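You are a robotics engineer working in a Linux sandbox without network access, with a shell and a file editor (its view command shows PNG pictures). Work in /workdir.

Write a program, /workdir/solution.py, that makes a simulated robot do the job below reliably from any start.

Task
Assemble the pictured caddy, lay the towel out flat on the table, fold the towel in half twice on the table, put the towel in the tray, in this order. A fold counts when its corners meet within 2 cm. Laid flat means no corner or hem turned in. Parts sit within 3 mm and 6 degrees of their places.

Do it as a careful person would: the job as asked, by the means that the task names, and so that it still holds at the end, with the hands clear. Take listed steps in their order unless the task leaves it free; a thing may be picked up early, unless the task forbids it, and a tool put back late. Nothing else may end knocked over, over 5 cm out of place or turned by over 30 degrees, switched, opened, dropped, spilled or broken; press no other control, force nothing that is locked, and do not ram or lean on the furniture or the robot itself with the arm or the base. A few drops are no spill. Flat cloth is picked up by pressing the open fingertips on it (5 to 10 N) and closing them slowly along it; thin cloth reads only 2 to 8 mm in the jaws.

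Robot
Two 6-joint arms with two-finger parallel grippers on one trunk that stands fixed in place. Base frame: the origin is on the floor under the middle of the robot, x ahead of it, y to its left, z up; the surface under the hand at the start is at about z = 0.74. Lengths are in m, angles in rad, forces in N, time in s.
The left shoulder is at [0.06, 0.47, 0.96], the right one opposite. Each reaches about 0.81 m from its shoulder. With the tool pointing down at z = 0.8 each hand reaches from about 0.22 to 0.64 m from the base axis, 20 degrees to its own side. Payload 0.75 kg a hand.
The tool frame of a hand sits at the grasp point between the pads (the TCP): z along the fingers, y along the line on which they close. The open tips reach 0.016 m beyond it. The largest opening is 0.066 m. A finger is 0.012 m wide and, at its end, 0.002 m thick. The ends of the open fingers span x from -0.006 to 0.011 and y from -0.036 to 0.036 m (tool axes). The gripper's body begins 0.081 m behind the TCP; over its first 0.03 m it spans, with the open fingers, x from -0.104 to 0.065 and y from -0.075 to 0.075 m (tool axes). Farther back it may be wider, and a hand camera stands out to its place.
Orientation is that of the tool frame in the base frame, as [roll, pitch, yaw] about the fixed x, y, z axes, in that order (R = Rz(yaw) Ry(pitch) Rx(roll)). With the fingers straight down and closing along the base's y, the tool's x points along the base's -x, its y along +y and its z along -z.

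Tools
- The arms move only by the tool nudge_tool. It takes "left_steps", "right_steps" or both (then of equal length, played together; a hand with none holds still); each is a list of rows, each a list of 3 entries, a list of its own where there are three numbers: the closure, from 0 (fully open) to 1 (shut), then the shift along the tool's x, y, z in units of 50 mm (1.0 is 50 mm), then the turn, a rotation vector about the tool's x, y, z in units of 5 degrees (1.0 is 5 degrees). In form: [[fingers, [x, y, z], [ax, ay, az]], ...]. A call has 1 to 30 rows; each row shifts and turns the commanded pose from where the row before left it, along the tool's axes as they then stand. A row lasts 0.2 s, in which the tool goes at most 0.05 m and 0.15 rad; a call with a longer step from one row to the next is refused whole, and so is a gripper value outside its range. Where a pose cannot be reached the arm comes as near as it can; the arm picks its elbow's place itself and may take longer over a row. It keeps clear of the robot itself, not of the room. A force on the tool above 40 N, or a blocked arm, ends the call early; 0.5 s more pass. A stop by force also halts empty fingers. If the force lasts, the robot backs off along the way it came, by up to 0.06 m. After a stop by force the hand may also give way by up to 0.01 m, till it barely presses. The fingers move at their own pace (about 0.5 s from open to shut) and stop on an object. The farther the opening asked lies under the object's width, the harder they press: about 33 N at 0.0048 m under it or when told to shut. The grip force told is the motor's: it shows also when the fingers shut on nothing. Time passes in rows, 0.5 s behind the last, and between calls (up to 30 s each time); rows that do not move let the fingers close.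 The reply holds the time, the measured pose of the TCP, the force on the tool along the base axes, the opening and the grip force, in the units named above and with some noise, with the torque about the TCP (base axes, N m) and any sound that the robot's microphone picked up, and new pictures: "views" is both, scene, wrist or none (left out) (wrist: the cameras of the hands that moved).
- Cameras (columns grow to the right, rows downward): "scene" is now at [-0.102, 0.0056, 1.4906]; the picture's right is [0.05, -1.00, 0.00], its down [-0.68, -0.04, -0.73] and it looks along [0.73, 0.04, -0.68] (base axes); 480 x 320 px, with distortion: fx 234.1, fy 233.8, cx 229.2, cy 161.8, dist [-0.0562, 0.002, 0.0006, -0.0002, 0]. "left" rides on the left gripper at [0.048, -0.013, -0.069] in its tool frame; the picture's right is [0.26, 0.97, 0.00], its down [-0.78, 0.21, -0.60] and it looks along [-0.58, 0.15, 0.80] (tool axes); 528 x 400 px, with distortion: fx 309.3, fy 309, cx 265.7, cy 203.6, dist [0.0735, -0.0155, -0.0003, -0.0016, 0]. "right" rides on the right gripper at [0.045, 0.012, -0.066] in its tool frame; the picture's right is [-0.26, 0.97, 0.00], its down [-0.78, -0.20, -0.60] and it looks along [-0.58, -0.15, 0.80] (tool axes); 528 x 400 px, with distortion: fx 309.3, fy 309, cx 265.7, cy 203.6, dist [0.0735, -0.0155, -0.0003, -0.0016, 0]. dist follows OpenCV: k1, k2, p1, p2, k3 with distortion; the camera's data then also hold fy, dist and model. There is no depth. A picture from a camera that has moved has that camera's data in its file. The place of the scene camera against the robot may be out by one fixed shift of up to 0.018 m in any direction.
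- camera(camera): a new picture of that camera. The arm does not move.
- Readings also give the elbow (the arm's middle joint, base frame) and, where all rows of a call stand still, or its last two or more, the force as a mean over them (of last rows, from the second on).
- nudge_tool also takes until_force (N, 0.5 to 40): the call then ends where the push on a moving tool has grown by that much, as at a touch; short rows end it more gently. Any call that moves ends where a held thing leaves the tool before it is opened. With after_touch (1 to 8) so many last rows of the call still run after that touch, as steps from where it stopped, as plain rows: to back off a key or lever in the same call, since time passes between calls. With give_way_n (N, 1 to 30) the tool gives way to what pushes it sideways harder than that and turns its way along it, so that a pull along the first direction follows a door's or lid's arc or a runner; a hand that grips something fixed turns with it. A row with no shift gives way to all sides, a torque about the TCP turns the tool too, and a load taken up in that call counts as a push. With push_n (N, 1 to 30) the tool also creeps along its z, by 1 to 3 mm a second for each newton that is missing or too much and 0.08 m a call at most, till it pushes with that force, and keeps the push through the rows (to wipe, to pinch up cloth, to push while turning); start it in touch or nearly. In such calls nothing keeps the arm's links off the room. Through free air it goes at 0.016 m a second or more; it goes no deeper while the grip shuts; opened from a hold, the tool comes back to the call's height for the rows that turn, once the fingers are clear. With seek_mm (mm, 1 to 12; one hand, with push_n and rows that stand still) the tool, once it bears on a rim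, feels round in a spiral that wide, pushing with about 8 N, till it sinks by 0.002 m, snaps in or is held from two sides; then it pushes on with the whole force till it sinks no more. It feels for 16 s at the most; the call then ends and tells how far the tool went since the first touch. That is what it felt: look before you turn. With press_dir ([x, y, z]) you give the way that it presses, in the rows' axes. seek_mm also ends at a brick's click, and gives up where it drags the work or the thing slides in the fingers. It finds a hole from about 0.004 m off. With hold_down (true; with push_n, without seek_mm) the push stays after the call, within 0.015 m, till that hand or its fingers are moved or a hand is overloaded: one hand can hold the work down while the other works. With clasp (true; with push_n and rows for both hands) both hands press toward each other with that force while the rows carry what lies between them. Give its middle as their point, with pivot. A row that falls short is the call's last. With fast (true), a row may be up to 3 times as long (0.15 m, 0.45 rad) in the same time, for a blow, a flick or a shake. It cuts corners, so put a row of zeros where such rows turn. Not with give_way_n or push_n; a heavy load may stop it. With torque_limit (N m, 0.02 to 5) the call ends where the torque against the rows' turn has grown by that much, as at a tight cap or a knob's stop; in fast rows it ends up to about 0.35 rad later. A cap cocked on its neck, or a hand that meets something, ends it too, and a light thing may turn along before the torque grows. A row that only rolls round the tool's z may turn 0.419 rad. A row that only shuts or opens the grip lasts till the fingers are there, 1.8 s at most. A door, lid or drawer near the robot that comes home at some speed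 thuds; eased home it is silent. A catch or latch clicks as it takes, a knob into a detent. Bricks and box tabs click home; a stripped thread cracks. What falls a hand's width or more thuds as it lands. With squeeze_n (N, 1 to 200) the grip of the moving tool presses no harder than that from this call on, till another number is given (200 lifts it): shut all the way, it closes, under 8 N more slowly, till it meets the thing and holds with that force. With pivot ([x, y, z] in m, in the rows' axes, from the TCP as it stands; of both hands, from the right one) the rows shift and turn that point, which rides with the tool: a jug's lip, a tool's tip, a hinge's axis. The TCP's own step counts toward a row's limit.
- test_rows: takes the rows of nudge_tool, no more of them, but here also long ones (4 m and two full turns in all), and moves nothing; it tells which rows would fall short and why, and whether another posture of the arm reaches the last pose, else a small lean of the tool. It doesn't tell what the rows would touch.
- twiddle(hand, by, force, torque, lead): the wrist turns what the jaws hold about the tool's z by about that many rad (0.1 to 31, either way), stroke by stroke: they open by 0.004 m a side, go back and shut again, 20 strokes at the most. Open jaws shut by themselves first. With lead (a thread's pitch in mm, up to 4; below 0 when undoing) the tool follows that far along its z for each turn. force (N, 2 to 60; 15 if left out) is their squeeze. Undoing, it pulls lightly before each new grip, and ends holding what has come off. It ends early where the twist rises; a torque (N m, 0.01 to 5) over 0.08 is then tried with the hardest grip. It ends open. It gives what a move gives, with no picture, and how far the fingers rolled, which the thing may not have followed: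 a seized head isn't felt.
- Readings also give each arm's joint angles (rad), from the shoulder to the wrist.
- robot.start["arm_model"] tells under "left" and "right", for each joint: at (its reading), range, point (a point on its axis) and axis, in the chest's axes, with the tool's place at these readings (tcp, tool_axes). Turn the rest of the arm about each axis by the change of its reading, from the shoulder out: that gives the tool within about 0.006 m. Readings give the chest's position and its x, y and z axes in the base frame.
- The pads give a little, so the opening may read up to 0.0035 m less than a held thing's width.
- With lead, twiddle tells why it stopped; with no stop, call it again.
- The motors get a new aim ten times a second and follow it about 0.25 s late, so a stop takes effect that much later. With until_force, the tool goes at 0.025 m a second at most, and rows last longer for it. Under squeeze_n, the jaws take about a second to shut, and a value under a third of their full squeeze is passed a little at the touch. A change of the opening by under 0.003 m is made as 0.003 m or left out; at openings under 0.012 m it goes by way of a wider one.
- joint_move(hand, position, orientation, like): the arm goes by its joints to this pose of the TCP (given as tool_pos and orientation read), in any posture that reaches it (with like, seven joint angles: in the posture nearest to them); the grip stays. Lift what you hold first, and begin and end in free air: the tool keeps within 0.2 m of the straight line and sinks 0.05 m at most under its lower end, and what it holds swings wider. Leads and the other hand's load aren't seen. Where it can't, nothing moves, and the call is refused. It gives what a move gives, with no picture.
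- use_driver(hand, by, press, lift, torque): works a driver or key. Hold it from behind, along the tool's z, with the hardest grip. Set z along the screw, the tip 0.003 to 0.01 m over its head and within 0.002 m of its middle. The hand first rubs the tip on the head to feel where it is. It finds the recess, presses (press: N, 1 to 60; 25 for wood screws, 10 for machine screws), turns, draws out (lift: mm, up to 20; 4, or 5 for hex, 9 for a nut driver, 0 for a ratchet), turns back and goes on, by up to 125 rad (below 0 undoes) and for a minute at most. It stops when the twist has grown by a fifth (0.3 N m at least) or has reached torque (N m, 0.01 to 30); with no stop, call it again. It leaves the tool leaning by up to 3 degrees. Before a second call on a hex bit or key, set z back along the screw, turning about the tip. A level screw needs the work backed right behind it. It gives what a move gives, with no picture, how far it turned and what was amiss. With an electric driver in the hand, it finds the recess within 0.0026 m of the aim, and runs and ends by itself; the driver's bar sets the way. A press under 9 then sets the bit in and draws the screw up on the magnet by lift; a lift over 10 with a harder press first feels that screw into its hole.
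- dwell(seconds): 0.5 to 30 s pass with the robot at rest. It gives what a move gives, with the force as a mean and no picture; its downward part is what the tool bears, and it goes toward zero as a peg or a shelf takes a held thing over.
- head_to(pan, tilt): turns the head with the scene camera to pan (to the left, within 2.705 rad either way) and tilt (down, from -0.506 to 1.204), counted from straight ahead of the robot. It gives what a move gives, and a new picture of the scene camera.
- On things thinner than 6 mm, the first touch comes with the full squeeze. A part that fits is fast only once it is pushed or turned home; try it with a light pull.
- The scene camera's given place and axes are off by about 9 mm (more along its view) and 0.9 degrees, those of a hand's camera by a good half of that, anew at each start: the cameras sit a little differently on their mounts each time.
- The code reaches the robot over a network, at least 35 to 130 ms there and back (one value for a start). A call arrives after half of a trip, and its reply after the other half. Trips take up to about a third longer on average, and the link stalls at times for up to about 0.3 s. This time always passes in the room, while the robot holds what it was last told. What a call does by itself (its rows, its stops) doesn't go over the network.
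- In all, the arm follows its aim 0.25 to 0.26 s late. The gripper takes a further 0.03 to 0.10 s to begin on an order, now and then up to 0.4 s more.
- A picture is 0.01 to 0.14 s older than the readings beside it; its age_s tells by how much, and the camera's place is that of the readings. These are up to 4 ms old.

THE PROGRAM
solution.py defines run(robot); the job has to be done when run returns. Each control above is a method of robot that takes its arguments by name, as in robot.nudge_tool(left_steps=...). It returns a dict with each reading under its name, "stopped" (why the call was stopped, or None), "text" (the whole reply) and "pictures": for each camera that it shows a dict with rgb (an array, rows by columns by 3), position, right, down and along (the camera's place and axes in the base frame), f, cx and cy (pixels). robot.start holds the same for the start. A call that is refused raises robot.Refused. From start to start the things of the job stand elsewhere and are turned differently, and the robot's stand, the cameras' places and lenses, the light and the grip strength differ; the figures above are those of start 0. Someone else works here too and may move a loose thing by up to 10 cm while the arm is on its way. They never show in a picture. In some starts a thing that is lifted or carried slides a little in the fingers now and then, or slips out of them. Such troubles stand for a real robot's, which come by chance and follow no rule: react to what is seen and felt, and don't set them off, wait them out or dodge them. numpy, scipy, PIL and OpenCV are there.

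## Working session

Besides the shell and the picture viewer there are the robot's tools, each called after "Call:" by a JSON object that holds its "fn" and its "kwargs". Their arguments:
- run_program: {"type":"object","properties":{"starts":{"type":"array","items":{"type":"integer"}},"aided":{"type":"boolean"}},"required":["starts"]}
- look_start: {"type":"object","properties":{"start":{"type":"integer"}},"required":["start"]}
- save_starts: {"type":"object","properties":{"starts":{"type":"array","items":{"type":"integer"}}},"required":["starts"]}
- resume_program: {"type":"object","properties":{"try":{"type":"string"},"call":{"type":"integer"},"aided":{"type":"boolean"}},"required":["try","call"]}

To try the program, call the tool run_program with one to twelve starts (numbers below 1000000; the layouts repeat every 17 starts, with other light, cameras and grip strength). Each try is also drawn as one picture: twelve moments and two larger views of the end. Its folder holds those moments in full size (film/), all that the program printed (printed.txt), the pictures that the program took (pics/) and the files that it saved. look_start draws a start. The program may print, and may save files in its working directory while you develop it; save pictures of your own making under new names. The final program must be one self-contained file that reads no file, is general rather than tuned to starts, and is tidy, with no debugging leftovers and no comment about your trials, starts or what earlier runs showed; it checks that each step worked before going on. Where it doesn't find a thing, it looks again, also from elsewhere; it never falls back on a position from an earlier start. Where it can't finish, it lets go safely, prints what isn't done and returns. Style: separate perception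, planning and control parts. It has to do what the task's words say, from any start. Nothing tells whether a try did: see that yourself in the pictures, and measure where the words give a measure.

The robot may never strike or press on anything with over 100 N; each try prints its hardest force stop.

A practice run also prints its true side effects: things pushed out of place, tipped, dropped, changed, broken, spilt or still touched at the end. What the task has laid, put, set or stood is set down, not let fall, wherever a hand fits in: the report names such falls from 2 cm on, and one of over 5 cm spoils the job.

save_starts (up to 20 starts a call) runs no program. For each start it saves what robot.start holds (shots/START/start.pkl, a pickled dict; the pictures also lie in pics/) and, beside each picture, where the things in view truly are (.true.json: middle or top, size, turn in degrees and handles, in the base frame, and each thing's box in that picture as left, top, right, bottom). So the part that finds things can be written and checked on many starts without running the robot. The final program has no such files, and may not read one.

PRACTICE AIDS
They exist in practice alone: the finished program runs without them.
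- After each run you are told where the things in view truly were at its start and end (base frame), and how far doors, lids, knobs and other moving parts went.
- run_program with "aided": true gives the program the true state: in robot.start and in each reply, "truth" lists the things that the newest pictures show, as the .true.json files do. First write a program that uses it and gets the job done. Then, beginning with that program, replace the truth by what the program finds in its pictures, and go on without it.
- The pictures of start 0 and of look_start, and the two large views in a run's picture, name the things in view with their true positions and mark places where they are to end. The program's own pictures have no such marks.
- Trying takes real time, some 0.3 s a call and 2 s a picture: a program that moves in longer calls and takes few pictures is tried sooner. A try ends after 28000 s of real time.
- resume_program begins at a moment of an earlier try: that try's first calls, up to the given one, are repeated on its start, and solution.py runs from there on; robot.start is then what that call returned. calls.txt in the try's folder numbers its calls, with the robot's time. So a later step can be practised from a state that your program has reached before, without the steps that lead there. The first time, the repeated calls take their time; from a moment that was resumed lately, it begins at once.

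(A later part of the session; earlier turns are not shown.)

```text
            views += self.place.survey(self.left, [middle], middle + [-0.1, -0.05, 0.36], middle + [0.03, 0.08, 0.42], 2)
        outline, spread = Outline(views, self.lane.chart, self.place), outline.area > 0.55 * TOWEL_LENGTH * TOWEL_WIDTH
        tips = sorted(outline.tips(0.04, 2.6), key=lambda tip: abs(tip.angle - np.pi / 2) + 150 * tip.roughness
                      - 15 * length(tip.place - middle[:2]) + 6 * spread * tip.place[0])
        for tip in tips:
            if feasible(self.tip_pinch, self.left, tip, outline):
                return tip, outline
        raise Failure("the towel shows no tip to take it by")

    def trail(self, start, run):
        """Hangs the towel from the left hand and trails it over the table from a place. Returns its
        tail and the outline that shows it."""
        arm, way = self.left, heading(0.25)
        rotation = pointing_down(bearing(way) - np.pi / 2)
        carry(self.rig, {arm: [arm.tips + 0.12 * UP]}, 0.2, {arm: [arm.tool[:3, :3]]})
        self.rig.play(arm.plan().swing(arm.plan().reach(self.lane.at(0.1, 0.2, 0.58), rotation), 0.25).wait(2))
        carry(self.rig, {arm: [start + 0.58 * UP]}, 0.12, {arm: [rotation]})
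        carry(self.rig, {arm: [start + ahead * way + height * UP for ahead, height in ((0.04, 0.54), (0.19, 0.42), (run, 0.35))]})
        outline = self.outline()
        return outline.tip_toward(bearing(-way)), outline

    def take_tail(self):
        """Takes the tail of the towel with the right hand, unless it hangs too short for the left
< truncated lines 269-314 >
...= [tip for tip in sharp + blunt if np.cos(tip.inward - self.lane.yaw) > 0.4
                 and self.lane.local(tip.place)[0] < hands[0] - 0.07 and abs(self.lane.local(tip.place)[1] - hands[1]) < 0.21]
        peaks = sorted(sorted(peaks, key=lambda tip: tip.place[0])[:2], key=lambda tip: -tip.place[1])
        if not peaks:
            raise Failure("the towel did not open along its diagonal")
        return peaks[0 if len(peaks) == 1 or uppermost_peak(outline, *peaks) else 1]

    def take_long_hem(self):
        """From the diagonal to a long hem: the hand that is nearer to the upper peak lets go and takes that."""
        self.facing = OUTWARD
        self.carry_both([[self.lane.at(0.2, 0.33, 0.4), self.lane.at(0.06, -0.01, 0.26)]], 0.2)
        middle = np.clip(0.25 - self.lane.frame[1, 3], 0.15, 0.2)
        for shift in (0.0, 0.04):
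            outline = self.lay_diagonal(middle - shift)
            hem = Hem(outline, self.lane.yaw)
            if hem.length > 0.42 and self.lane.local(hem.corners.mean(0))[0] < 0.13:
                return
            peak = self.upper_peak(outline)
            arm = min(self.arms, key=lambda arm: length(arm.tips[:2] - peak.place))
            if feasible(self.tip_pinch, arm, peak, outline):
                ahead, across = self.lane.local(arm.tips)
                carry(self.rig, {arm: [self.lane.at(ahead - 0.04, np.clip(across, 0.0, 0.41), 0.03)]})
                release(self.rig, [arm])
                return self.take_tip(arm, peak, outline)
        raise Failure("the towel's upper peak did not come within reach")

    def hang(self):
        """Lifts the towel by the hem that is held and parts the hands till that is taut. Returns
        the span at which to carry it."""
        span = min(self.span, 0.38)
        above = self.along([(0.12, HANG + 0.04)], TOWEL_LENGTH / 2, span)[0]
        lifted = [point(arm.tips + 0.3 * (place - arm.tips), TABLE + 0.16) for arm, place in zip(self.arms, above)]
        self.carry_both([lifted, above], 0.2)
        widest = self.lane.at(0.12, TOWEL_LENGTH / 2 - span / 2 + TOWEL_LENGTH - 0.03, HANG + 0.04)
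        with contextlib.suppress(Stopped):
            carry(self.rig, {self.left: [widest]}, 0.025, {self.left: [self.left.tool[:3, :3]]}, until_force=12)
        return max(span, self.span - 0.006)

    def turn_hem_in(self, span):
        """Lays the hanging towel down so that its free hem lies near the robot."""
        middle = TOWEL_LENGTH / 2
        far = min(0.26, self.farthest(middle - span / 2, 0.05))
        self.carry_both(self.along([(0.04, HANG + 0.06)], middle, span), 0.2)
        self.carry_both(self.along([(0.05, HANG + 0.01), (0.13, 0.25), (far, 0.14), (far, 0.05)], middle, span))
        release(self.rig, self.arms)

    def fling_flat(self, span):
        """Swings the hanging towel out, lands its free hem far away and draws it flat toward the robot."""
        middle, height = TOWEL_LENGTH / 2, HANG + 0.03
        end = min(0.325, *(self.farthest(middle - span / 2, height + rise) for rise in (0.03, -0.17)))
        stroke = self.along([(end - 0.23, height), (end - 0.13, height)] + [(end, height + rise) for rise in (0, 0.03, -0.05, -0.17)], middle, span)
        leaning = {0: self.leaning(stroke[1])}
        self.carry_both(stroke[:1], 0.12, leaning)
        self.carry_both(stroke, given=leaning, rows=(4, 1, 1, 1, 1, 1), fast=True)
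        self.set_down(self.along([(0.095, 0.035), (0.07, 0.005)], middle, span), 0.17, -heading(self.lane.yaw))

    def lay_flat(self, anew=False):
        """Works on the towel till it lies flat; returns its outline. A fling smooths all but the hem
        that is held, so a faulty near hem is first turned away from the robot."""
        moves, mishaps = [], 0
        for _ in range(ROUNDS):
            try:
                outline = self.survey()
                if outline.area > 0.9 * TOWEL_LENGTH * TOWEL_WIDTH and Sheet(outline).flat:
                    return outline
                hem = Hem(outline, self.lane.yaw)
                spread = outline.area > (0.33 if hem.neat else 0.45) * TOWEL_LENGTH * TOWEL_WIDTH and 0.36 < hem.length < 0.51
                if mishaps % 4 == 3 or self.place.in_tray(outline.contour).mean() > 0.3:
                    self.fetch(outline)
                elif anew or not spread or mishaps > 1 or moves.count("turn") == 3 or len(moves) == 7:
                    anew, moves = False, []
                    self.take_diagonal(*self.free_corner(outline))
                    self.take_long_hem()
                    self.turn_hem_in(self.hang())
                else:
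                    moves.append("fling" if hem.neat and moves[-2:] != ["fling"] * 2 else "turn")
                    self.take_side(outline, BITES)
                    self.fling_flat(self.hang()) if moves[-1] == "fling" else self.turn_hem_in(self.hang())
                mishaps = 0
            except Failure as failure:
                report(failure)
                self.let_go()
                mishaps += 1
        raise Failure("the towel could not be laid flat")


class Folding(TowelHands):
    """Folds the flat towel twice and puts it in the tray."""

    def fold(self, outline, half, bites, facing, level):
        """Lays the near side on the far one. Lifting the near side first draws the far one to where
        the right hand reaches it."""
        corners, taken = self.take_side(outline, bites, facing)
        tips, width = np.array([arm.tips[:2] for arm in self.arms]), length(corners[0] - corners[1])
        insets = (tips - corners) @ unit(corners[0] - corners[1])
        middle, span = self.lane.local(tips.mean(0))[1], self.span - 0.002
        far = min(0.035 + half, self.farthest(middle - span / 2 + 0.01, 0.007))
        hands, lift = far - half - 0.02, 1.4 * half - taken.mean()
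        self.carry_both(self.along([(hands, 0.4 * lift)], middle, span))
        for _ in range(4):
            self.carry_both(self.along([(hands, lift), (hands, half - 0.04), (far - 0.12, 0.075)], middle, span))
            views = self.carry_both(self.along([(far - 0.085, 0.04)], middle, span), 0.12, look=True)
            guesses = np.array(self.along([(far, 0)], middle - insets.mean(), width)[0])[:, :2]
            if pairs := self.fold_end(views, guesses, insets, taken, level):
                return self.set_down(pairs, 0.1, unit(np.cross(pairs[-1][0] - pairs[-1][1], UP)))
            lift, middle = lift + 0.02, max(middle - 0.015, width / 2 - 0.015)
        raise Failure("the towel's far side did not come within reach")

    def fold_end(self, views, guesses, insets, taken, level):
        """The last pairs of places of a fold, from what the hands see ahead of them; None if they are not within reach."""
        outlines = []
        for view, arm in zip(views, self.arms):
            with contextlib.suppress(Failure):
                outlines.append(Outline([view], Chart(arm.tips + [0.025, -0.16, 0], arm.tips + [0.17, 0.16, 0], 0.001), self.place))
        with contextlib.suppress(Failure):
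            goals = far_corners(outlines, guesses, self.lane.yaw)
            across = unit(goals[0] - goals[1])
            ahead = np.array([across[1], -across[0]])
            goals += np.outer(insets, across) - np.outer(taken, ahead)
            pairs = [[point(goal - back * ahead, level + height) for goal in goals] for back, height in ((0.025, 0.025), (0.0, 0.005))]
            if self.landing(pairs[-1]) and self.landing(np.add(pairs[-1], point(0.6 * WIPE * ahead, 0))):
                return pairs
        return None

    def fold_sheet(self, sheet):
        self.fold(sheet.outline, TOWEL_WIDTH / 2, (SMALL_BITE, WIDE_BITE, WIDE_BITE), OUTWARD, TABLE + 0.002)

    def fold_strip(self, sheet):
        self.fold(sheet.outline, TOWEL_LENGTH / 2, [TWO_EDGES] * 3, RIGHTWARD, TABLE + 0.005)

    def turn_round(self, sheet, spots, goal, angle, rotations):
        """Turns the towel on the table by an angle, with the hands pressed on two spots of it, counted
        from its middle along and across its longer sides. The right hand goes straight to its goal."""
        start = point(sheet.corners.mean(0), TABLE) + rot_z(sheet.axis) @ point(spots[1], 0)
        shares = np.linspace(0, 1, 6 + round(12 * abs(angle)))
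        rights = [start + share * (goal - start) + 0.004 * UP for share in shares]
        levers = [rot_z(sheet.axis + share * angle) @ point(np.subtract(*spots), 0) for share in shares]
        drag(self.rig, {self.left: np.add(rights, levers), self.right: rights}, dict(zip(self.arms, rotations)))

    def turn_strip(self, sheet):
        """Turns the once folded towel lengthwise. It ends as far ahead as the left hand can take
        its far end, and as far left as the right hand can fold it."""
        border = next((across for across in np.arange(0.16, 0.0, -0.01) if self.farthest(across + 0.04, 0.007) > 0.255), 0.0)
        spots, rotation = ([0.155, 0.025], [-0.19, -0.035]), pointing_down(-0.6)
        for _ in range(3):
            angle = CREEP * (self.lane.yaw - sheet.axis)
            for ahead in np.arange(0.09, 0.04, -0.005):
                goal = self.lane.at(ahead, border + 0.047)
                joints = reaching(self.left.model, goal + rot_z(sheet.axis + angle) @ point(np.subtract(*spots), 0), rotation)
                if joints is not None and stretch(joints) < 0.59:
                    break
            self.turn_round(sheet, spots, goal, angle, (rotation, pointing_down(1.3)))
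            sheet = Sheet(self.survey())
            near = np.array([self.lane.local(corner) for corner in sheet.corners[:2]])
            if sheet.outline.area < 0.42 * TOWEL_LENGTH * TOWEL_WIDTH:
                raise Failure("the folded towel has crumpled")
            if abs(sheet.axis - self.lane.yaw) < 0.11 and near[:, 0].min() > 0.016 and abs(near[1, 1] - border) < 0.03:
                break
        return sheet

    def turn_packet(self, sheet):
        """Turns the twice folded towel so that its open long side lies near the robot."""
        goal = self.lane.at(0.075, max(0.1, 0.085 - self.lane.frame[1, 3]))
        angle = self.lane.yaw - np.pi / 2 - 0.08 - sheet.axis
        self.turn_round(sheet, ([-0.08, 0.055], [0.045, -0.055]), goal, angle, (pointing_down(1.3), pointing_down(1.3, 0.5, 1.3)))

    def slide_tray(self, goal):
        """Slides the tray sideways to a place, with the open fingers against its left wall."""
        for _ in range(2):
            tray, shift = self.place.tray, goal - self.place.tray.place
            if abs(shift[1]) < 0.02:
                return
            wall, way = apply(tray.pose(), [0, TRAY_SIZE[1] / 2, 0.012]), unit(shift)
            start, end = wall - 0.022 * way, wall + shift - 0.008 * way
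            route = [start + 0.05 * UP, start, end, end - 0.012 * way, end - 0.012 * way + 0.05 * UP]
            rotation = pointing_down(tray.yaw + np.pi / 2)
            self.rig.play(self.right.plan().swing(self.right.plan().reach(route[0], rotation), 0.25, opening=OPENING))
            carry(self.rig, {self.right: route[1:]}, 0.06, {self.right: [rotation] * 4})
            self.survey()

    def handy_place(self):
        """The nearest place for the tray at which the left hand gets over its right half."""
        self.facing, tray = LEFTWARD, self.place.tray.pose()
        pair = apply(tray, [[-0.112, -0.04, 0.19], [0.088, -0.04, 0.19]])
        shifts = np.outer(np.arange(0, 0.16, 0.01), [-0.1, 1, 0])
        return tray[:3, 3] + next((shift for shift in shifts if self.within_reach(pair + shift)), shifts[-1])

    def put_in_tray(self, sheet):
        """Lifts the folded towel by its open long side, turns it along the tray, swings its closed
        side over to the tray's right wall and lays it down from there."""
        self.take_side(sheet.outline, [FOUR_EDGES] * 3, LEFTWARD)
        tray, span, height = self.place.tray.pose(), self.span - 0.002, TOWEL_WIDTH / 2 + 0.03
        ahead, middle = self.lane.local((self.left.tips + self.right.tips) / 2)
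        self.carry_both(self.along([(ahead + 0.025, 0.07), (ahead + 0.08, height)], middle, span), 0.1)

        def over(y, z):
            """Places over the tray, as near to these as both hands get."""
            pairs = ([apply(tray, [side * span / 2 - 0.012, each, z]) for side in (-1, 1)] for each in np.arange(y, y + 0.12, 0.005))
            if (pair := next(filter(self.within_reach, pairs), None)) is None:
                raise Failure("the tray is out of reach")
            return np.array(pair)

        far = over(-0.05, height)
        start = far + 0.13 * tray[:3, 1]
        self.carry_both(wheeling([arm.tips for arm in self.arms], start))
        leaning = self.leaning((start + far) / 2)
        self.carry_both([start], given={0: leaning})
        self.carry_both([start, far, over(-0.05, height - 0.065), over(0.02, 0.06)], given=dict.fromkeys(range(4), leaning),
                        rows=(3, 1, 1, 2), fast=True)
        self.carry_both([over(0.045, 0.03), over(0.06, 0.012)], 0.1)
        smooth_out(self.rig, self.arms, tray[:3, 1])

    def within_reach(self, pair):
        yaw = bearing(pair[0] - pair[1]) - np.pi / 2
        postures = [reaching(arm.model, place, pointing_down(yaw + facing)) for arm, place, facing in zip(self.arms, pair, self.facing)]
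        return all(joints is not None and stretch(joints) < 0.59 and joints[4] > 0.3 for joints in postures)

    def advance(self, sheet, step, size):
        """Makes a step till the towel lies with a new size, as long as it keeps its old one otherwise."""
        for _ in range(3):
            try:
                step(sheet)
            except Failure as failure:
                report(failure)
                self.let_go()
            before, sheet = sheet, Sheet(self.survey())
            if sheet.measures(*size):
                return sheet
            if not sheet.measures(*before.sides[:2]):
                break
        raise Failure("the towel does not lie as it should")

    def fold_twice(self, outline):
        """Returns the sheet of the folded towel, which lies ready to be lifted."""
        long, short = TOWEL_LENGTH, TOWEL_WIDTH / 2
        sheet = self.turn_strip(self.advance(Sheet(outline), self.fold_sheet, (long, short)))
        return self.advance(self.advance(sheet, self.fold_strip, (short, long / 2)), self.turn_packet, (long / 2, short))

    def stow(self, sheet):
        """Puts the folded towel in the tray, which is slid nearer for that if need be, and back again."""
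        home = self.place.tray.place
        try:
            self.slide_tray(self.handy_place())
            self.put_in_tray(sheet)
        except Failure as failure:
            report(failure)
            self.let_go()
        self.survey()
        self.slide_tray(home)
        if not self.place.in_tray(self.survey().contour, -0.005).all():
            raise Failure("the towel does not lie in the tray")
```

```bash
cd /workdir; sed -n 262,320p src/54_towel.py; cat src/60_run.py src/42_cloth.py
```

```text
                self.withdraw([self.right])
            miss = np.clip([0.07, 0.06] - self.lane.local(tail.place), -0.04, 0.06)
            run, across = run + miss[0], across + miss[1]
        raise Failure("the towel's tail did not come within reach")

    def take_diagonal(self, tip, outline):
        """Takes one corner with the left hand and the opposite one with the right. The lowest
        point of a hanging towel is always a corner."""
        for _ in range(3):
            self.take_tip(self.left, tip, outline)
            if self.take_tail():
                return
            self.lay_down(self.left)
            outline = self.survey()
            tip = outline.tip_toward(self.lane.yaw + np.pi)
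        raise Failure("no corner of the towel was caught")

    def lay_diagonal(self, middle):
        """Lays the towel down doubled along its diagonal, so that its other two corners lie out as
        peaks. Returns the outline."""
        span, height = 0.47, 0.09
        far = min(0.28, self.farthest(middle - span / 2, height) - 0.03)
        self.carry_both(self.along([(0.12, 0.3), (0.0, 0.31), (0.1, 0.25), (far - 0.07, 0.17), (far, height)], middle, span))
        outline = self.outline()
        lack = 0.035 - self.lane.local(outline.tip_toward(self.lane.yaw + np.pi).place)[0]
        if lack > 0.01:
            self.carry_both(self.along([(far, height + 1.3 * lack), (far, height)], middle, span))
            outline = self.outline()
        return outline

    def upper_peak(self, outline):
        """Of the peaks of the doubled towel, the one that no cloth lies on."""
        hands = self.lane.local((self.left.tips + self.right.tips) / 2)
        sharp = outline.tips(0.07, 2.2)
        blunt = [tip for tip in outline.tips(0.14, 2.3) if all(length(tip.place - other.place) > 0.07 for other in sharp)]
        peaks = [tip for tip in sharp + blunt if np.cos(tip.inward - self.lane.yaw) > 0.4
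                 and self.lane.local(tip.place)[0] < hands[0] - 0.07 and abs(self.lane.local(tip.place)[1] - hands[1]) < 0.21]
        peaks = sorted(sorted(peaks, key=lambda tip: tip.place[0])[:2], key=lambda tip: -tip.place[1])
        if not peaks:
            raise Failure("the towel did not open along its diagonal")
        return peaks[0 if len(peaks) == 1 or uppermost_peak(outline, *peaks) else 1]

    def take_long_hem(self):
        """From the diagonal to a long hem: the hand that is nearer to the upper peak lets go and takes that."""
        self.facing = OUTWARD
        self.carry_both([[self.lane.at(0.2, 0.33, 0.4), self.lane.at(0.06, -0.01, 0.26)]], 0.2)
        middle = np.clip(0.25 - self.lane.frame[1, 3], 0.15, 0.2)
        for shift in (0.0, 0.04):
            outline = self.lay_diagonal(middle - shift)
            hem = Hem(outline, self.lane.yaw)
            if hem.length > 0.42 and self.lane.local(hem.corners.mean(0))[0] < 0.13:
                return
            peak = self.upper_peak(outline)
            arm = min(self.arms, key=lambda arm: length(arm.tips[:2] - peak.place))
            if feasible(self.tip_pinch, arm, peak, outline):
                ahead, across = self.lane.local(arm.tips)
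                carry(self.rig, {arm: [self.lane.at(ahead - 0.04, np.clip(across, 0.0, 0.41), 0.03)]})
                release(self.rig, [arm])
                return self.take_tip(arm, peak, outline)
# ======================================================================================
# The whole job
# ======================================================================================

def put_towel_away(place):
    """Lays the towel flat, folds it and puts it in the tray; starts over if it comes undone."""
    spreading, folding = Spreading(place), Folding(place)
    for attempt in range(ATTEMPTS):
        outline = spreading.lay_flat(anew=attempt > 0)
        try:
            return folding.stow(folding.fold_twice(outline))
        except Failure as failure:
            report(failure)
            folding.let_go()
    raise Failure("the towel could not be folded and put in the tray")


def run(robot):
    place = Workplace(Rig(robot))
    try:
        place.calibrate()
        Assembly(place).assemble()
        put_towel_away(place)
    except Failure as failure:
        print("not done:", failure)
    else:
        print("done")
# ======================================================================================
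# Control: handling cloth
# ======================================================================================

PINCH_FORCE = 7.0
WIPE = 0.025            # how far the fingers wipe over an edge that they let go of
FRICTION_READING = 4.5  # what the joints' friction adds to the reading of a downward push

# How a pinch at an edge is made: the opening, how far the outer finger stands on the cloth, the tilt that
# lowers that finger, the way that the hand goes as it shuts, the least that the jaws then read, how much
# cloth they get, and how far from the left and the right end of a side the hands take it.
Bite = collections.namedtuple("Bite", "opening outer tilt sweep thinnest flap insets")
SMALL_BITE = Bite(0.03, -0.006, 0.08, 0.0, 0.001, 0.016, (0.03, 0.03))
WIDE_BITE = Bite(0.038, -0.006, 0.06, 0.0, 0.001, 0.022, (0.03, 0.03))
PLEAT = Bite(0.04, 0.012, 0.0, 0.0, 0.001, 0.03, (0.035, 0.035))
TWO_EDGES = Bite(0.032, -0.006, 0.1, 0.02, 0.0019, 0.024, (0.015, 0.028))
FOUR_EDGES = Bite(0.04, -0.006, 0.15, 0.024, 0.0034, 0.03, (0.017, 0.028))


def press_down(rig, poses, opening, force=PINCH_FORCE):
    """Sets the fingers of some arms down at their poses, till each bears on the table with a force."""
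    motions = []
    for arm, tool in poses.items():
        motion = arm.plan().line(shifted(tool, 0.025 * UP), opening=opening).line(shifted(tool, 0.002 * UP), 0.04)
        motions.append(motion.wait(1, press=force + 3).wait(1))
    for _ in range(4):
        rig.play(*motions)
        readings = {motion.arm: motion.arm.read("mean force") for motion in motions}
        missing = {arm: force + FRICTION_READING - push[2] for arm, push in readings.items() if length(push) < 20}
        motions = [arm.plan().wait(1, press=arm.press + 0.7 * lack).wait(1) for arm, lack in missing.items() if lack > 1.5]
        if not motions:
            return


def sweeping(arm, tool, opening, press):
    """A motion that shuts the fingers of a tilted hand so that the higher one stays where it presses
    on the cloth, while the lower one sweeps over the table and turns the edge up against it."""
    side, tilt = np.sign(tool[2, 1]), abs(tool[2, 1])
    arm.opening = width = arm.width
    start, motion = arm.tool, arm.plan().wait(1, press=press)
    pivot, axis = apply(start, [0, side * width / 2, FINGER_TIP]), unit(np.cross(side * tool[:3, 1], UP))
    rotation = start[:3, :3]
    for gap in np.linspace(width, 0, int(width / 0.004) + 2)[1:]:
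        more = tilt * opening * (1 / max(gap, opening / SCOOP) - 1 / max(width, opening / SCOOP))
        steeper, same = (pose(each, pivot - each @ [0, side * gap / 2, FINGER_TIP]) for each in (turn(more * axis) @ start[:3, :3], rotation))
        motion.line(reached := steeper if usable(arm.model, steeper) else same, rows=1, opening=gap)
        rotation = reached[:3, :3]
    return motion


def pinch(rig, poses, bite):
    """Presses the open fingers of some arms down astride an edge of the cloth, shuts them slowly
    and eases off. Cloth that slides on the fingers meanwhile ends a call, which is then taken up again."""
    opening, sweep = bite.opening, bite.sweep
    press_down(rig, poses, opening)
    presses = {arm: arm.press for arm in poses}
    for _ in range(4 if sweep else 0):
        with contextlib.suppress(Stopped):
            if sweeps := [sweeping(arm, tool, opening, presses[arm]) for arm, tool in poses.items() if arm.width > 0.012]:
                rig.play(*sweeps)
            break
    rig.grip(list(poses), 0.0, 1 if sweep else 4)
    lifted = {arm: shifted(arm.tool, 0.012 * UP) for arm in poses}
    for _ in range(2):
        with contextlib.suppress(Stopped):
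            return rig.play(*[arm.plan().wait(1, press=0).line(tool, 0.06) for arm, tool in lifted.items()])


def carry(rig, routes, speed=0.15, rotations=None, rows=None, **options):
    """Takes the fingertips of some arms through their routes' places, in step. `rotations` lists
    for an arm the tool's rotation at each place, and `rows` the length of each leg. Fails if cloth
    is lost on the way."""
    motions, holding = [arm.plan() for arm in routes], [arm for arm in routes if arm.holds]
    for leg, places in enumerate(zip(*routes.values())):
        wanted = [rotations[arm][leg] if rotations else pointing_down(upright_yaw(arm.tool)) for arm in routes]
        seconds = max(max(length(place - fingertips(motion.tool)) / speed, motion.turn_to(place, rotation) / 0.7)
                      for motion, place, rotation in zip(motions, places, wanted))
        for motion, place, rotation in zip(motions, places, wanted):
            motion.carry(place, rows[leg] if rows else int(seconds / ROW_TIME) + 1, rotation)
    views = rig.play(*motions, **options)
    if not all(arm.holds for arm in holding):
        raise Failure("the towel slipped out of the fingers")
    return views


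def release(rig, arms, opening=0.03):
    """Opens the fingers and draws them up."""
    rig.grip(arms, opening, 1)
    shift_hands(rig, arms, 0.06 * UP)


def shift_hands(rig, arms, shift, speed=0.15):
    carry(rig, {arm: [arm.tips + shift] for arm in arms}, speed, {arm: [arm.tool[:3, :3]] for arm in arms})


def wiping(arm, way):
    """A motion that wipes by some way just above what the fingers stand on, and leaves it."""
    end, rotation = arm.tips + way + 0.002 * UP, arm.tool[:3, :3]
    return arm.plan().carry(end, 3, rotation).wait(2).carry(end + 0.05 * UP, 2, rotation)


def smooth_out(rig, arms, outward):
    """Lets go of an edge so that the fingers lay down what has stood up between them."""
    rig.grip(arms, 0.012 + max(arm.width for arm in arms), 1)
    motions = [next((wiping(arm, way * outward) for way in (WIPE, 0.018, 0.01) if feasible(wiping, arm, way * outward)),
                    arm.plan().carry(arm.tips + 0.05 * UP, 2, arm.tool[:3, :3])) for arm in arms]
    with contextlib.suppress(Stopped):
        rig.play(*motions)
    rig.grip(arms, OPENING, 1)


def drag(rig, paths, rotations):
    """Slides cloth over what it lies on, with the shut fingers of some arms pressed on it.
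    The paths list a place for each row."""
    starts = {arm: arm.model.tool(arm.plan().reach(path[0], rotations[arm])) for arm, path in paths.items()}
    rig.play(*[arm.plan().goto(shifted(tool, 0.05 * UP), opening=0.0) for arm, tool in starts.items()])
    press_down(rig, starts, 0.0, 4.0)
    motions = []
    for arm, path in paths.items():
        motion, sunk = arm.plan(), arm.tips[2] - path[0][2]
        for place in path[1:]:
            joints = reaching(arm.model, place + sunk * UP, rotations[arm], motion.steps[-1][0])
            motion.add([motion.steps[-1][0] if joints is None else joints])
        motions.append(motion.wait(1, press=0))
    with contextlib.suppress(Stopped):
        rig.play(*motions)
    release(rig, list(paths), 0.0)
    rig.grip(list(paths), OPENING, 1)
```

```bash
cd /workdir; cat src/00_head.py src/24_cloth.py src/32_lane.py
```

```text
"""Assemble the sink caddy, lay the towel flat, fold it twice and put it in the tray.

The program has five parts: geometry, perception, planning, control and the task itself.
All poses are 4 x 4 matrices in the base frame; lengths are in m, angles in rad.
"""
import collections
import contextlib
import itertools

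import cv2
import numpy as np
from scipy.ndimage import gaussian_filter1d, minimum_filter1d
from scipy.spatial.transform import Rotation

TABLE = 0.74        # height of the table top
FINGER_TIP = 0.016  # from the TCP to the ends of the fingers
OPENING = 0.066     # largest opening of a gripper
UP = np.array([0.0, 0.0, 1.0])


class Failure(Exception):
    """A step of the job did not work."""


class Stopped(Failure):
    """A move ended early."""


def report(failure):
    print("trying again:", failure)
# ======================================================================================
# Perception: the towel
# ======================================================================================

CLOTH = TABLE + 0.002  # height of flat cloth
TOWEL_LENGTH, TOWEL_WIDTH = 0.468, 0.33


def redness(view):
    """Above 0 on the towel's red checks, however the light is tinted."""
    return view.tones[..., 0] - view.tones[..., 1] * WHITE[0] / WHITE[1] - 0.14


def clothness(view, chart, bare):
    """0 on the wood, 1 on the towel, whose red and white checks are both bluer than the wood.
    Both levels are taken from where the view shows the bare cells of a chart."""
    blue = view.tones[..., 1] / WHITE[1]
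    levels, count = chart.merge([view], [blue], CLOTH)
    seen, checks = bare & (count > 0), shrunk(chart.merge([view], [redness(view)], CLOTH)[0] > 0, 1)
    cloth = levels[seen & ~checks & grown(checks & seen, round(0.008 / chart.cell))]
    cloth = max(np.median(cloth), 0.65) if len(cloth) else 1.0
    wood = levels[seen & (levels < cloth - 0.4)]
    wood = np.median(wood) if len(wood) else cloth - 0.8
    return np.clip((blue - wood) / (cloth - wood), 0, 1)


def fit_line(points):
    """A point on the best line through the points, its direction and their scatter round it."""
    middle = points.mean(0)
    _, spread, axes = np.linalg.svd(points - middle, full_matrices=False)
    return middle, axes[0] * np.sign(axes[0] @ (points[-1] - points[0])), spread[1] / np.sqrt(len(points))


def crossing(first, second):
    """Where two lines, each a point and a direction, meet."""
    steps = np.linalg.lstsq(np.column_stack([first[1], -second[1]]), second[0] - first[0], rcond=None)[0]
    return first[0] + steps[0] * first[1]


class Tip:
    """A point of the towel's outline, with the heading from it into the cloth and the directions
    of its two flanks."""

    def __init__(self, contour, index, reach):
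        sides = [contour[(index + way * np.arange(reach // 6, reach)) % len(contour)] for way in (1, -1)]
        lines = [fit_line(side) for side in sides]
        self.place = contour[index]
        self.bluntness = length(crossing(*lines) - self.place)
        if self.bluntness < 0.006:
            self.place = crossing(*lines)
        self.inward = bearing(lines[0][1] + lines[1][1])
        self.angle = float(np.arccos(np.clip(lines[0][1] @ lines[1][1], -1, 1)))
        self.roughness = max(line[2] for line in lines)
        self.flanks = [line[1] for line in lines]


class Outline:
    """The towel's outline on a chart of the table, as far as the views show it."""

    STEP = 0.001  # distance between the points of the contour

    def __init__(self, views, chart, table):
        """`table` tells which places lie on the table, and at which of them it is bare."""
        top, bare = table.covers(chart.xy), table.bare(chart.xy)
        for eye in map(View.eye, views):
            bare &= ~table.in_tray(chart.xy + (eye[:2] - chart.xy) * TRAY_SIZE[2] / (eye[2] - TABLE), -0.004)
        share, count = chart.merge(views, [clothness(view, chart, bare) for view in views], CLOTH, least=True)
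        self.red = chart.merge(views, [redness(view) for view in views], CLOTH)[0]
        self.chart, self.known = chart, (count > 0) & bare
        checks = shrunk(self.red > 0, 1) & top
        red = grown(checks, round(0.054 / chart.cell))
        beyond_sheen = grown(shrunk(share > 0.78, round(0.002 / chart.cell)), round(0.006 / chart.cell))
        cloth = np.where(self.known, red, shrunk(red, round(0.05 / chart.cell))) & top & beyond_sheen & (share > 0.5)
        cloth |= grown(checks, 1) & grown(cloth, round(0.012 / chart.cell)) & top
        found, labels = cv2.connectedComponents(np.uint8(cloth))
        red_areas = np.bincount(labels[self.red > 0], minlength=found + 1)[1:] * chart.cell**2
        if red_areas.max() < 0.0001:
            raise Failure("the towel is not in view")
        self.mask = labels == 1 + red_areas.argmax()
        border = max(cv2.findContours(np.uint8(self.mask), cv2.RETR_EXTERNAL, cv2.CHAIN_APPROX_NONE)[0], key=len)
        border = gaussian_filter1d(np.float32(chart.places(border[:, 0])), 1.0, axis=0, mode="wrap")
        self.area = cv2.contourArea(border)
        closed = np.vstack([border, border[:1]])
        run = np.r_[0, np.cumsum(np.linalg.norm(np.diff(closed, axis=0), axis=1))]
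        self.contour = np.stack([np.interp(np.arange(0, run[-1], self.STEP), run, c) for c in closed.T], -1)
        self.sure = lookup(shrunk(np.pad(self.known, 1), 2)[1:-1, 1:-1], chart.cells(self.contour))

    def tip_at(self, index, reach=0.035):
        return Tip(self.contour, index, round(reach / self.STEP))

    def tips(self, reach=0.035, widest=2.2):
        """The points at which the outline turns outward through less than the angle `widest`."""
        count, steps = len(self.contour), round(reach / self.STEP)
        ahead, behind = (unit(np.roll(self.contour, way * steps * 2 // 3, 0) - self.contour) for way in (-1, 1))
        angles = np.arccos(np.clip((ahead * behind).sum(1), -1, 1))
        convex = lookup(self.mask, self.chart.cells(self.contour + unit(ahead + behind) * reach / 4))
        angles[~convex] = np.pi
        sharpest = angles == minimum_filter1d(angles, steps, mode="wrap")
        sure = minimum_filter1d(self.sure, steps, mode="wrap")
        return [self.tip_at(i, reach) for i in range(count) if sharpest[i] and sure[i] and angles[i] < widest]

    def tip_toward(self, outward, near=None, within=0.06):
        """The point of the outline that lies farthest along a heading, of those near a place."""
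        usable = np.ones(len(self.contour), bool)
        if near is not None:
            usable = self.sure & (np.linalg.norm(self.contour - near[:2], axis=1) < within)
        if not usable.any():
            raise Failure("the towel is not where it was seen")
        return self.tip_at(np.where(usable, self.contour @ heading(outward)[:2], -np.inf).argmax(), 0.04)

    def border(self, inner, inward):
        """Where the line through a place with the heading `inward` comes onto the cloth."""
        places = inner[:2] + np.arange(0.02, -0.07, -self.STEP / 2)[:, None] * heading(inward)[:2]
        covered = np.flatnonzero(lookup(self.mask, self.chart.cells(places)))
        return places[covered[-1]] if len(covered) else inner[:2]

    def edge_points(self, middle, outward, half_length, within=0.035):
        """Points of the edge that faces `outward` and passes near `middle`, over `half_length` to either side."""
        ahead, across = heading(outward)[:2], heading(outward + np.pi / 2)[:2]
        offsets = self.contour - middle[:2]
        close, points = np.abs(offsets @ ahead) < within, []
        for station in np.arange(-half_length, half_length, 0.003):
            column = np.flatnonzero(close & (np.abs(offsets @ across - station) < 0.0015))
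            if len(column) and self.sure[index := column[(offsets[column] @ ahead).argmax()]]:
                points.append(self.contour[index])
        return points

    def corner(self, near, outward, sideways):
        """Where the two edges that face these headings would meet if the corner lay quite flat."""
        first, second = heading(outward)[:2], heading(sideways)[:2]
        tip = self.tip_toward(bearing(first + second), near).place
        with contextlib.suppress(Failure):
            corner = crossing(fit_edge(self.edge_points(tip - 0.05 * second, outward, 0.03)),
                              fit_edge(self.edge_points(tip - 0.045 * first, sideways, 0.025)))
            if length(corner - tip) < 0.025:
                return corner
        return tip

    def stripes(self, region, angle):
        """How clearly the checks in a region run along and across a heading."""
        inner = np.float32(shrunk(self.mask, 3))
        red = self.red - cv2.GaussianBlur(self.red * inner, (0, 0), 10) / (cv2.GaussianBlur(inner, (0, 0), 10) + 1e-3)
        region, energy = np.float32(region) * inner, 0.0
        for way in (angle, angle + np.pi / 2):
            kernel, step = np.zeros((35, 35), np.float32), np.round(17 * heading(way)[1::-1]).astype(int)
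            cv2.line(kernel, 17 - step, 17 + step, 1)
            along, share = (cv2.filter2D(image, -1, kernel / kernel.sum()) for image in (red * region, region))
            energy += (along[share > 0.9]**2).sum() / ((share > 0.9).sum() + 1)
        return energy


def fit_edge(points):
    """The line through most of the points."""
    if len(points := np.array(points)) < 8:
        raise Failure("an edge of the towel is hidden")
    line = fit_line(points)
    for _ in range(3):
        distances = np.abs((points - line[0]) @ [line[1][1], -line[1][0]])
        line = fit_line(points[distances <= max(np.percentile(distances, 70), 0.002)])
    return line


def far_corners(outlines, guesses, yaw):
    """The left and right end of the edge that faces a heading, from outlines that show parts of it.
    One of the ends may be hidden."""
    ahead, width = heading(yaw)[:2], length(guesses[0] - guesses[1])

    def edge(*where):
        return fit_edge([place for outline in outlines for place in outline.edge_points(*where, 0.05)])

    leftward, spots = unit(guesses[0] - guesses[1]), []
    for side, guess in zip((1, -1), guesses):
        with contextlib.suppress(Failure):
            spots.append(edge(guess - side * 0.045 * leftward, yaw, 0.035))
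    if not spots:
        raise Failure("the towel's far side is hidden")
    leftward = unit(spots[0][0] - spots[1][0]) if len(spots) == 2 else unit(leftward + spots[0][1] * np.sign(spots[0][1] @ leftward))
    far_side, middles = (spots[0][0], leftward), []
    for side, guess in zip((1, -1), guesses):
        with contextlib.suppress(Failure):
            beside = edge(crossing(far_side, (guess, ahead)) - 0.04 * ahead, yaw + side * np.pi / 2, 0.028)[0]
            middles.append(far_side[0] + ((beside - far_side[0]) @ leftward - side * width / 2) * leftward)
    if not middles:
        raise Failure("the towel's far corners are hidden")
    return np.mean(middles, 0) + np.outer([1, -1], leftward) * width / 2


def left_out(view, table):
    """Whether a hand's picture shows cloth on the table just behind the finger that is nearer to the robot."""
    tool = view.tool()
    tips, outward, across = fingertips(tool), -np.sign(tool[0, 1]) * unit(tool[:2, 1]), unit(tool[:2, 0])
    places = [[point(tips[:2] + out * outward + side * across, CLOTH + 0.002) for out in np.arange(0.006, 0.0125, 0.002)]
              for side in np.arange(-0.004, 0.005, 0.002)]
    chart, pixels = Chart(tips - 0.12, tips + 0.12, 0.002), view.project(np.array(places))
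    cloth = sample(np.float32(clothness(view, chart, table.bare(chart.xy))), pixels) > 0.5
    return (cloth & lookup(view.clear, pixels)).mean() > 0.35


class Sheet:
    """The towel seen as a quadrangle. Its corners are in the order near left, near right, far
    right, far left; `axis` is the heading of its longer sides, and `flaw` the farthest that the
    outline lies from the quadrangle's sides."""

    def __init__(self, outline):
        contour = outline.contour
        box = cv2.boxPoints(cv2.minAreaRect(np.float32(contour))).astype(float)
        box = np.array(sorted(box, key=lambda corner: (bearing(corner - box.mean(0)) - np.pi / 2) % (2 * np.pi)))
        sides = unit(np.roll(box, -1, 0) - box)
        self.tips = [outline.tip_toward(bearing(outward)) for outward in np.roll(sides, 1, 0) - sides]
        self.corners = np.array([outline.corner(tip.place, bearing(before), bearing(-after))
                                 for tip, before, after in zip(self.tips, np.roll(sides, 1, 0), sides)])
        self.sides = np.linalg.norm(np.roll(self.corners, -1, 0) - self.corners, axis=1)
        self.yaw = bearing(self.corners[[0, 3]].mean(0) - self.corners[[1, 2]].mean(0)) - np.pi / 2
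        self.axis = self.yaw + np.pi / 2 * (self.sides[::2].sum() > self.sides[1::2].sum())
        polygon = np.float32(self.corners * 1000)
        self.flaw = max(abs(cv2.pointPolygonTest(polygon, tuple(p * 1000), True)) for p in contour[::4]) / 1000
        self.outline = outline

    def measures(self, across, ahead, tolerance=0.028):
        """Whether it is a rectangle of about this size."""
        return np.abs(self.sides - [across, ahead] * 2).max() < tolerance and self.flaw < tolerance

    @property
    def flat(self):
        """Whether it is the whole towel, with no corner or hem turned in."""
        return (self.measures(TOWEL_LENGTH, TOWEL_WIDTH, 0.019) and (self.sides > [TOWEL_LENGTH - 0.013, TOWEL_WIDTH - 0.013] * 2).all()
                and all(abs(tip.angle - np.pi / 2) < 0.45 and tip.bluntness < 0.0115 for tip in self.tips))


class Hem:
    """The near side of a towel that is spread out somehow: its left and right corner, and how far
    it strays from a straight line between them."""

    def __init__(self, outline, yaw):
        self.tips = [outline.tip_toward(yaw + side * 2.4) for side in (1, -1)]
        self.corners = np.array([tip.place for tip in self.tips])
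        self.length = length(self.corners[0] - self.corners[1])
        across = unit(self.corners[0] - self.corners[1])
        stations, depths = ((outline.contour - self.corners[1]) @ way for way in (across, [across[1], -across[0]]))
        samples = np.arange(0.015, max(self.length - 0.01, 0.06), 0.01)
        edge = [depths.min(where=np.abs(stations - station) < 0.005, initial=0.5) for station in samples]
        self.waviness = float(np.ptp(edge - np.polyval(np.polyfit(samples, edge, 2), samples)))

    @property
    def neat(self):
        return (abs(self.length - TOWEL_LENGTH) < 0.03 and self.waviness < 0.015
                and all(abs(tip.angle - np.pi / 2) < 0.55 for tip in self.tips))


def uppermost_peak(outline, left, right):
    """Whether of two peaks of a towel that lies doubled along its diagonal the left one belongs
    to the upper layer: where the layers overlap, the checks then run along its hem."""
    way = np.sign(np.cos(left.inward))
    hems = left.inward - way * left.angle / 2, right.inward + way * right.angle / 2
    notch = crossing((left.place, heading(hems[0])[:2]), (right.place, heading(hems[1])[:2]))
    offsets = outline.chart.xy - notch
    overlap = ((offsets @ heading(hems[0] + way * np.pi / 2)[:2] > 0) & (offsets @ heading(hems[1] - way * np.pi / 2)[:2] > 0)
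               & (np.linalg.norm(offsets, axis=2) < 0.16))
    return outline.stripes(overlap, hems[0]) > outline.stripes(overlap, hems[1])
# ======================================================================================
# Planning: where on the table the towel is worked on
# ======================================================================================

class Lane:
    """The free table left of the tray. Its frame lies on the table's near edge and on the lane's
    right border; places in it are given as (ahead, across, height)."""

    def __init__(self, near_edge, left_edge, tray):
        corner = crossing((near_edge.place[:2], near_edge.pose()[:2, 1]), (left_edge.place[:2], left_edge.pose()[:2, 1]))
        table = pose(rot_z(near_edge.yaw - np.pi), point(corner, TABLE))
        free = -apply(inverse(table) @ tray.pose(), TRAY.solids[0])[:, 1].max()
        self.width = min(free - 0.03, max(0.505, corner[1] - 0.02))
        self.frame = table @ pose(position=(0, -self.width, 0))
        self.yaw = bearing(self.frame[:3, 0])
        self.chart = Chart((corner[0] - 0.04, corner[1] - 0.95), (corner[0] + 0.7, corner[1] + 0.04), 0.002)

    def at(self, ahead, across, height=0.0):
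        return apply(self.frame, [ahead, across, height])

    def local(self, place):
        return apply(inverse(self.frame), point(place, TABLE))[:2]


def wheeling(start, end, steps=4):
    """Pairs of places that lead from one pair to another as if both hands held a rod."""
    start, end = np.array(start), np.array(end)
    arm, angle = (start[0] - start[1]) / 2, wrap(bearing(end[0] - end[1]) - bearing(start[0] - start[1]))
    between = [(1 - share) * start.mean(0) + share * end.mean(0) + np.outer([1, -1], rot_z(share * angle) @ arm)
               for share in np.arange(1, steps) / steps]
    return between + [end]
```

```bash
cd /workdir; cat src/30_planning.py src/50_task.py
```

```text
# ======================================================================================
# Planning: postures from which to look and to grasp
# ======================================================================================

def feasible(plan, *arguments):
    """Whether a planning function finds what it is asked for."""
    with contextlib.suppress(Failure):
        return plan(*arguments) is not None
    return False


def resting_posture(side):
    """Folded back over the arm's own stand, out of the scene camera's view of the work."""
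    return np.array([0.45 if side == "left" else -0.6, -0.75, 1.85, 0.0, 1.75, 0.0])


def gaze(eye_in_tool, eye, target, roll):
    """A tool pose whose camera stands at `eye` and shows the target in the part of its picture
    that the fingers leave free. With roll 0 the fingers close across the base's x axis."""
    sight = unit(eye_in_tool[:3, :3] @ [0.0, -0.33, 1.0])
    start = pointing_down(roll)
    wanted = unit(np.asarray(target) - eye)
    axis = np.cross(start @ sight, wanted)
    rotation = turn(unit(axis) * np.arctan2(length(axis), start @ sight @ wanted)) @ start
    return pose(rotation, eye - rotation @ eye_in_tool[:3, 3])


def clear_of_stand(joints):
    """Whether the fingers and the gripper keep their distance from the plate and the post under the shoulder."""
    x, y, z = apply(forward(joints), [[0, 0, -0.01], [-0.02, 0, -0.125]]).T
    plate = np.hypot(np.maximum(x - 0.067, 0), np.maximum(z + 0.177, 0))
    post = np.hypot(np.maximum(np.hypot(x, y) - 0.04, 0), np.maximum(z + 0.08, 0))
    return (np.minimum(plate, post) > [0.122, 0.157]).all()


def comfortable(joints):
    """Whether a posture exists and keeps the wrist away from its singular and end positions."""
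    return (joints is not None and joints[4] > 0.3 and abs(joints[3]) < 1.5 and abs(joints[5]) < 2.7
            and (joints[2] < 1.7 or clear_of_stand(joints)))


def survey_postures(model, eye_in_tool, targets, low, high, count):
    """Postures, as different as can be, that look at the targets from within a box."""
    random = np.random.default_rng(0)
    found = []
    for attempt in range(1500):
        which = attempt % len(targets)
        eye = random.uniform(low, high)
        sight = targets[which] - eye
        tool = gaze(eye_in_tool, eye, targets[which], random.uniform(-2.4, 2.4))
        joints = model.solve(tool)
        steep = -sight[2] > 0.6 * length(sight)
        if comfortable(joints) and abs(joints[5]) < 1.7 and steep and tool[2, 2] < -0.5:
            found.append((which, joints))
    chosen = []
    for turn_number in range(count):
        options = [q for which, q in found if which == turn_number % len(targets)] or [q for _, q in found]
        if not options:
            raise Failure("no posture from which to look")
        weights = np.array([1.5, 1.5, 1.5, 1.0, 1.0, 0.6])
        chosen.append(max(options, key=lambda q: min((length((q - c) * weights) for c in chosen), default=0)))
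    return chosen


def viewing(model, eye_in_tool, target, start):
    """The posture nearest to `start` from which the hand's camera looks down on a place as steeply as it can."""
    homeward = unit(point(model.shoulder[:2, 3] - target[:2], 0))
    for back in np.arange(0, 0.3, 0.02):
        postures = [model.solve(gaze(eye_in_tool, target + back * homeward + 0.19 * UP, target, roll)) for roll in np.linspace(-2, 2, 9)]
        if postures := [joints for joints in postures if comfortable(joints) and stretch(joints) < 0.595]:
            return min(postures, key=lambda joints: length(joints - start))
    raise Failure("no posture from which to look")


def shortest_tour(start, postures):
    """The postures in an order that always goes on to the nearest."""
    postures, tour = list(postures), [start]
    while postures:
        tour.append(postures.pop(int(np.argmin([length(q - tour[-1]) for q in postures]))))
    return tour[1:]


FINGER_ENDS = np.array([[-0.003, 0, FINGER_TIP], [0.009, 0, FINGER_TIP]])
HOUSING = np.array(list(itertools.product(np.linspace(-0.104, 0.065, 5), np.linspace(-0.075, 0.075, 5), (-0.081, -0.111))))


def fingertips(tool):
    """The place between the fingertips, at the height of their lowest end."""
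    ends = apply(tool, FINGER_ENDS)
    return point(ends.mean(0), ends[:, 2].min())


def clears(model, tool):
    """Whether the gripper's body stays above what stands on the table."""
    corners = apply(tool, HOUSING)
    return (corners[:, 2] > model.floor(corners)).all()


def usable(model, tool):
    return comfortable(model.solve(tool)) and clears(model, tool)


def stretch(joints):
    return length(links(joints)[1][1])


def upright_yaw(tool):
    """The yaw that the tool has once its fingers are swung straight down."""
    axis = np.cross(tool[:3, 2], -UP)
    return bearing(-turn(unit(axis) * np.arctan2(length(axis), -tool[2, 2])) @ tool[:3, 0])


SCOOP = 3.4  # how many times as steep a sweeping hand gets as it shuts


def pinch_pose(model, options, z=TABLE, tilt=0.0, sweep=0.0, like=None, least_lean=-0.75):
    """The easiest pose with the fingertips on the level z, for one of the options (cost, place,
    heading from the outer to the inner finger). `tilt` lowers the outer finger, `sweep` is
    the way that the hand goes as it shuts; the yaw stays within a quarter turn of `like`."""
    found = []
    for cost, place, axis in options:
        for yaw, lean in itertools.product((axis + np.pi / 2, axis - np.pi / 2), np.arange(least_lean, 0.96, 0.05)):
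            if like is not None and abs(wrap(yaw - like)) > np.pi / 2:
                continue
            level, tipping = pointing_down(yaw, lean, yaw), -tilt * heading(axis + np.pi / 2)
            tool = standing(point(place, z), turn(tipping) @ level)
            ends = [standing(point(place, z) + sweep * heading(axis), turn(steeper * tipping) @ level)
                    for steeper in np.linspace(1, SCOOP, 4 if sweep else 1)]
            if all(usable(model, each) for each in (tool, shifted(tool, 0.04 * UP), ends[0])):
                joints, cramped = model.solve(tool), sum(not usable(model, end) for end in ends[1:])
                found.append((cost + abs(lean) + 0.15 * abs(joints[5]) + 12 * max(0, stretch(joints) - 0.57) + 0.2 * cramped, tool))
    if not found:
        raise Failure("a place on the towel is out of reach")
    return min(found, key=lambda entry: entry[0])[1]


def standing(place, rotation):
    """The tool pose that has the fingertips at a place."""
    return pose(rotation, place - fingertips(pose(rotation)))


def backed_off(model, tool, distance):
    """A posture from which the hand's camera sees the place of the fingertips of a pose."""
    for back in (distance, 0.75 * distance, 0.5 * distance):
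        joints = model.solve(tool @ pose(position=(back / 3, 0, -back)))
        if comfortable(joints):
            return joints
    return model.solve(shifted(tool, 0.04 * UP))


def swerves(axis, widest):
    """Headings round a wanted one, each with a cost that grows with its distance from it."""
    return [(2 * abs(swerve), axis + swerve) for swerve in widest * np.linspace(-1, 1, 9)]


def reaching(model, place, rotation, near=None, relaxed=0.585):
    """A posture with the fingertips at a place, for which the tool leans outward from the given
    rotation no more than it takes to keep the wrist within `relaxed` of the shoulder. Near the
    table the hand also turns its slim side down."""
    outward, posture = bearing(place - model.shoulder[:3, 3]), None
    spare = np.clip(wrap(outward - upright_yaw(pose(rotation))), -0.6, 0.6)
    for lean in np.arange(0, 1.9, 0.02):
        tools = (standing(place, turn(lean * heading(outward - np.pi / 2)) @ rot_z(share * spare) @ rotation)
                 for share in np.linspace(0, 1, 7))
        tool = next((tool for tool in tools if clears(model, tool)), None)
        joints = None if tool is None else model.solve(tool, near)
        if joints is not None and joints[4] > 0.2:
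            posture = joints
            if stretch(joints) < relaxed:
                break
    return posture
# ======================================================================================
# The task: getting to know the robot and the table
# ======================================================================================

def own_places(body, places):
    """Places on the table as seen from a body that stands on it."""
    return (places[..., :2] - body.place[:2]) @ rot_z(body.yaw)[:2, :2]


class Workplace:
    """What is known about the table, and the means to learn it."""

    def __init__(self, rig):
        self.rig = rig
        self.tray = self.near_edge = self.left_edge = self.leaflet = None
        rig.left.model.floor = rig.right.model.floor = self.floor

    def rest(self, *arms, **changes):
        away = [arm for arm in arms if np.abs(arm.joints - resting_posture(arm.side)).max() > 0.1]
        if away:
            self.rig.play(*[arm.plan().swing(resting_posture(arm.side), 0.3, **changes) for arm in away])

    def covers(self, places):
        """Whether these places lie within the table's edges."""
        near, left = (own_places(edge, places)[..., 0] for edge in (self.near_edge, self.left_edge))
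        return (near < -0.004) & (left < -0.007)

    def bare(self, places, margin=0.004):
        """Whether these places lie on the table, and by a margin beside the tray."""
        return self.covers(places) & ~self.in_tray(places, -margin)

    def in_tray(self, places, margin=0.0):
        return (np.abs(own_places(self.tray, places)) < TRAY_SIZE[:2] / 2 - margin).all(-1)

    def floor(self, places):
        """The heights that are safely above the table and the tray."""
        return TABLE + np.where(self.in_tray(places, -0.035), TRAY_SIZE[2] + 0.004, 0.012)

    def follow_tray(self, view):
        """Finds the tray anew if a view shows that it has been moved."""
        with contextlib.suppress(Failure):
            tray = spot_tray([view])
            fit([view], [tray], [8, 5, 3, 2])
            if tray.support > 0.6 and (length(tray.place - self.tray.place) > 0.02 or abs(wrap(tray.yaw - self.tray.yaw)) > 0.08):
                self.tray = tray

    def survey(self, arm, targets, low, high, count):
        postures = survey_postures(arm.model, arm.camera.pose(), targets, low, high, count)
        views = [self.rig.play(arm.plan().swing(q), look=True)[0] for q in shortest_tour(arm.joints, postures)]
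        self.rest(arm)
        return views

    def calibrate(self):
        """Learns the errors of both arms and all cameras, and where the fixed things stand."""
        self.rig.aim_head()
        for count in (9, 11, 13):
            with contextlib.suppress(Failure):
                return self.try_calibration(count)
        raise Failure("the tray and the table's edges were not found")

    def try_calibration(self, count):
        """Fits the fingers, the tray and the table's edges to so many views of each hand."""
        rig, fingers = self.rig, []
        models = rig.left.model, rig.right.model
        unknowns = [unknown for model in models for unknown in model.unknowns]
        for unknown in unknowns + [rig.camera.mount]:
            unknown.value[:] = 0
        for arm in (rig.left, rig.right):
            view = arm.look()
            fingers += [Finger(view, 1), Finger(view, -1)]
            fit([view], fingers[-2:], [40, 30, 20, 12, 6, 4, 3], calibrate=[arm.model.mount])
        self.rest(rig.left, rig.right)
        overview = rig.look()
        self.tray = tray = spot_tray([overview])
        near, left = spot_table_edges([overview])
        middle, corner = tray.place, np.array([near.place[0] + 0.05, left.place[1] - 0.05, TABLE])
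        views = self.survey(rig.left, [middle + [0, 0.03, 0], corner, middle + [-0.08, 0.08, 0]],
                            (0.22, middle[1] + 0.05, 0.99), (0.6, 0.45, 1.2), count)
        views += self.survey(rig.right, [middle, middle + [-0.08, -0.25, 0], middle + [-0.05, -0.12, 0]],
                             (0.25, middle[1] - 0.45, 0.99), (0.6, middle[1] + 0.05, 1.2), count)
        fit(views, [tray], [48, 40, 28], calibrate=[u for model in models for u in (model.offsets, model.stand)])
        fit(views, [tray] + fingers, [18, 10, 6], calibrate=unknowns)
        fit(views, [near, left], [36, 24, 16])
        fit(views, [tray, near, left] + fingers, [14, 9, 6, 4, 3, 2, 2], calibrate=unknowns)
        landmarks = [body.fixed() for body in (tray, near, left)]
        scan([overview], landmarks, rig.camera.mount, 20)
        fit([overview], landmarks, [3, 2, 2], calibrate=[rig.camera.mount])
        self.landmarks = landmarks
        if min(body.support for body in (tray, near, left)) < 0.65 or min(body.support for body in landmarks) < 0.45:
            raise Failure("the views do not agree")
        self.near_edge, self.left_edge, self.leaflet = near, left, spot_leaflet(overview)
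```

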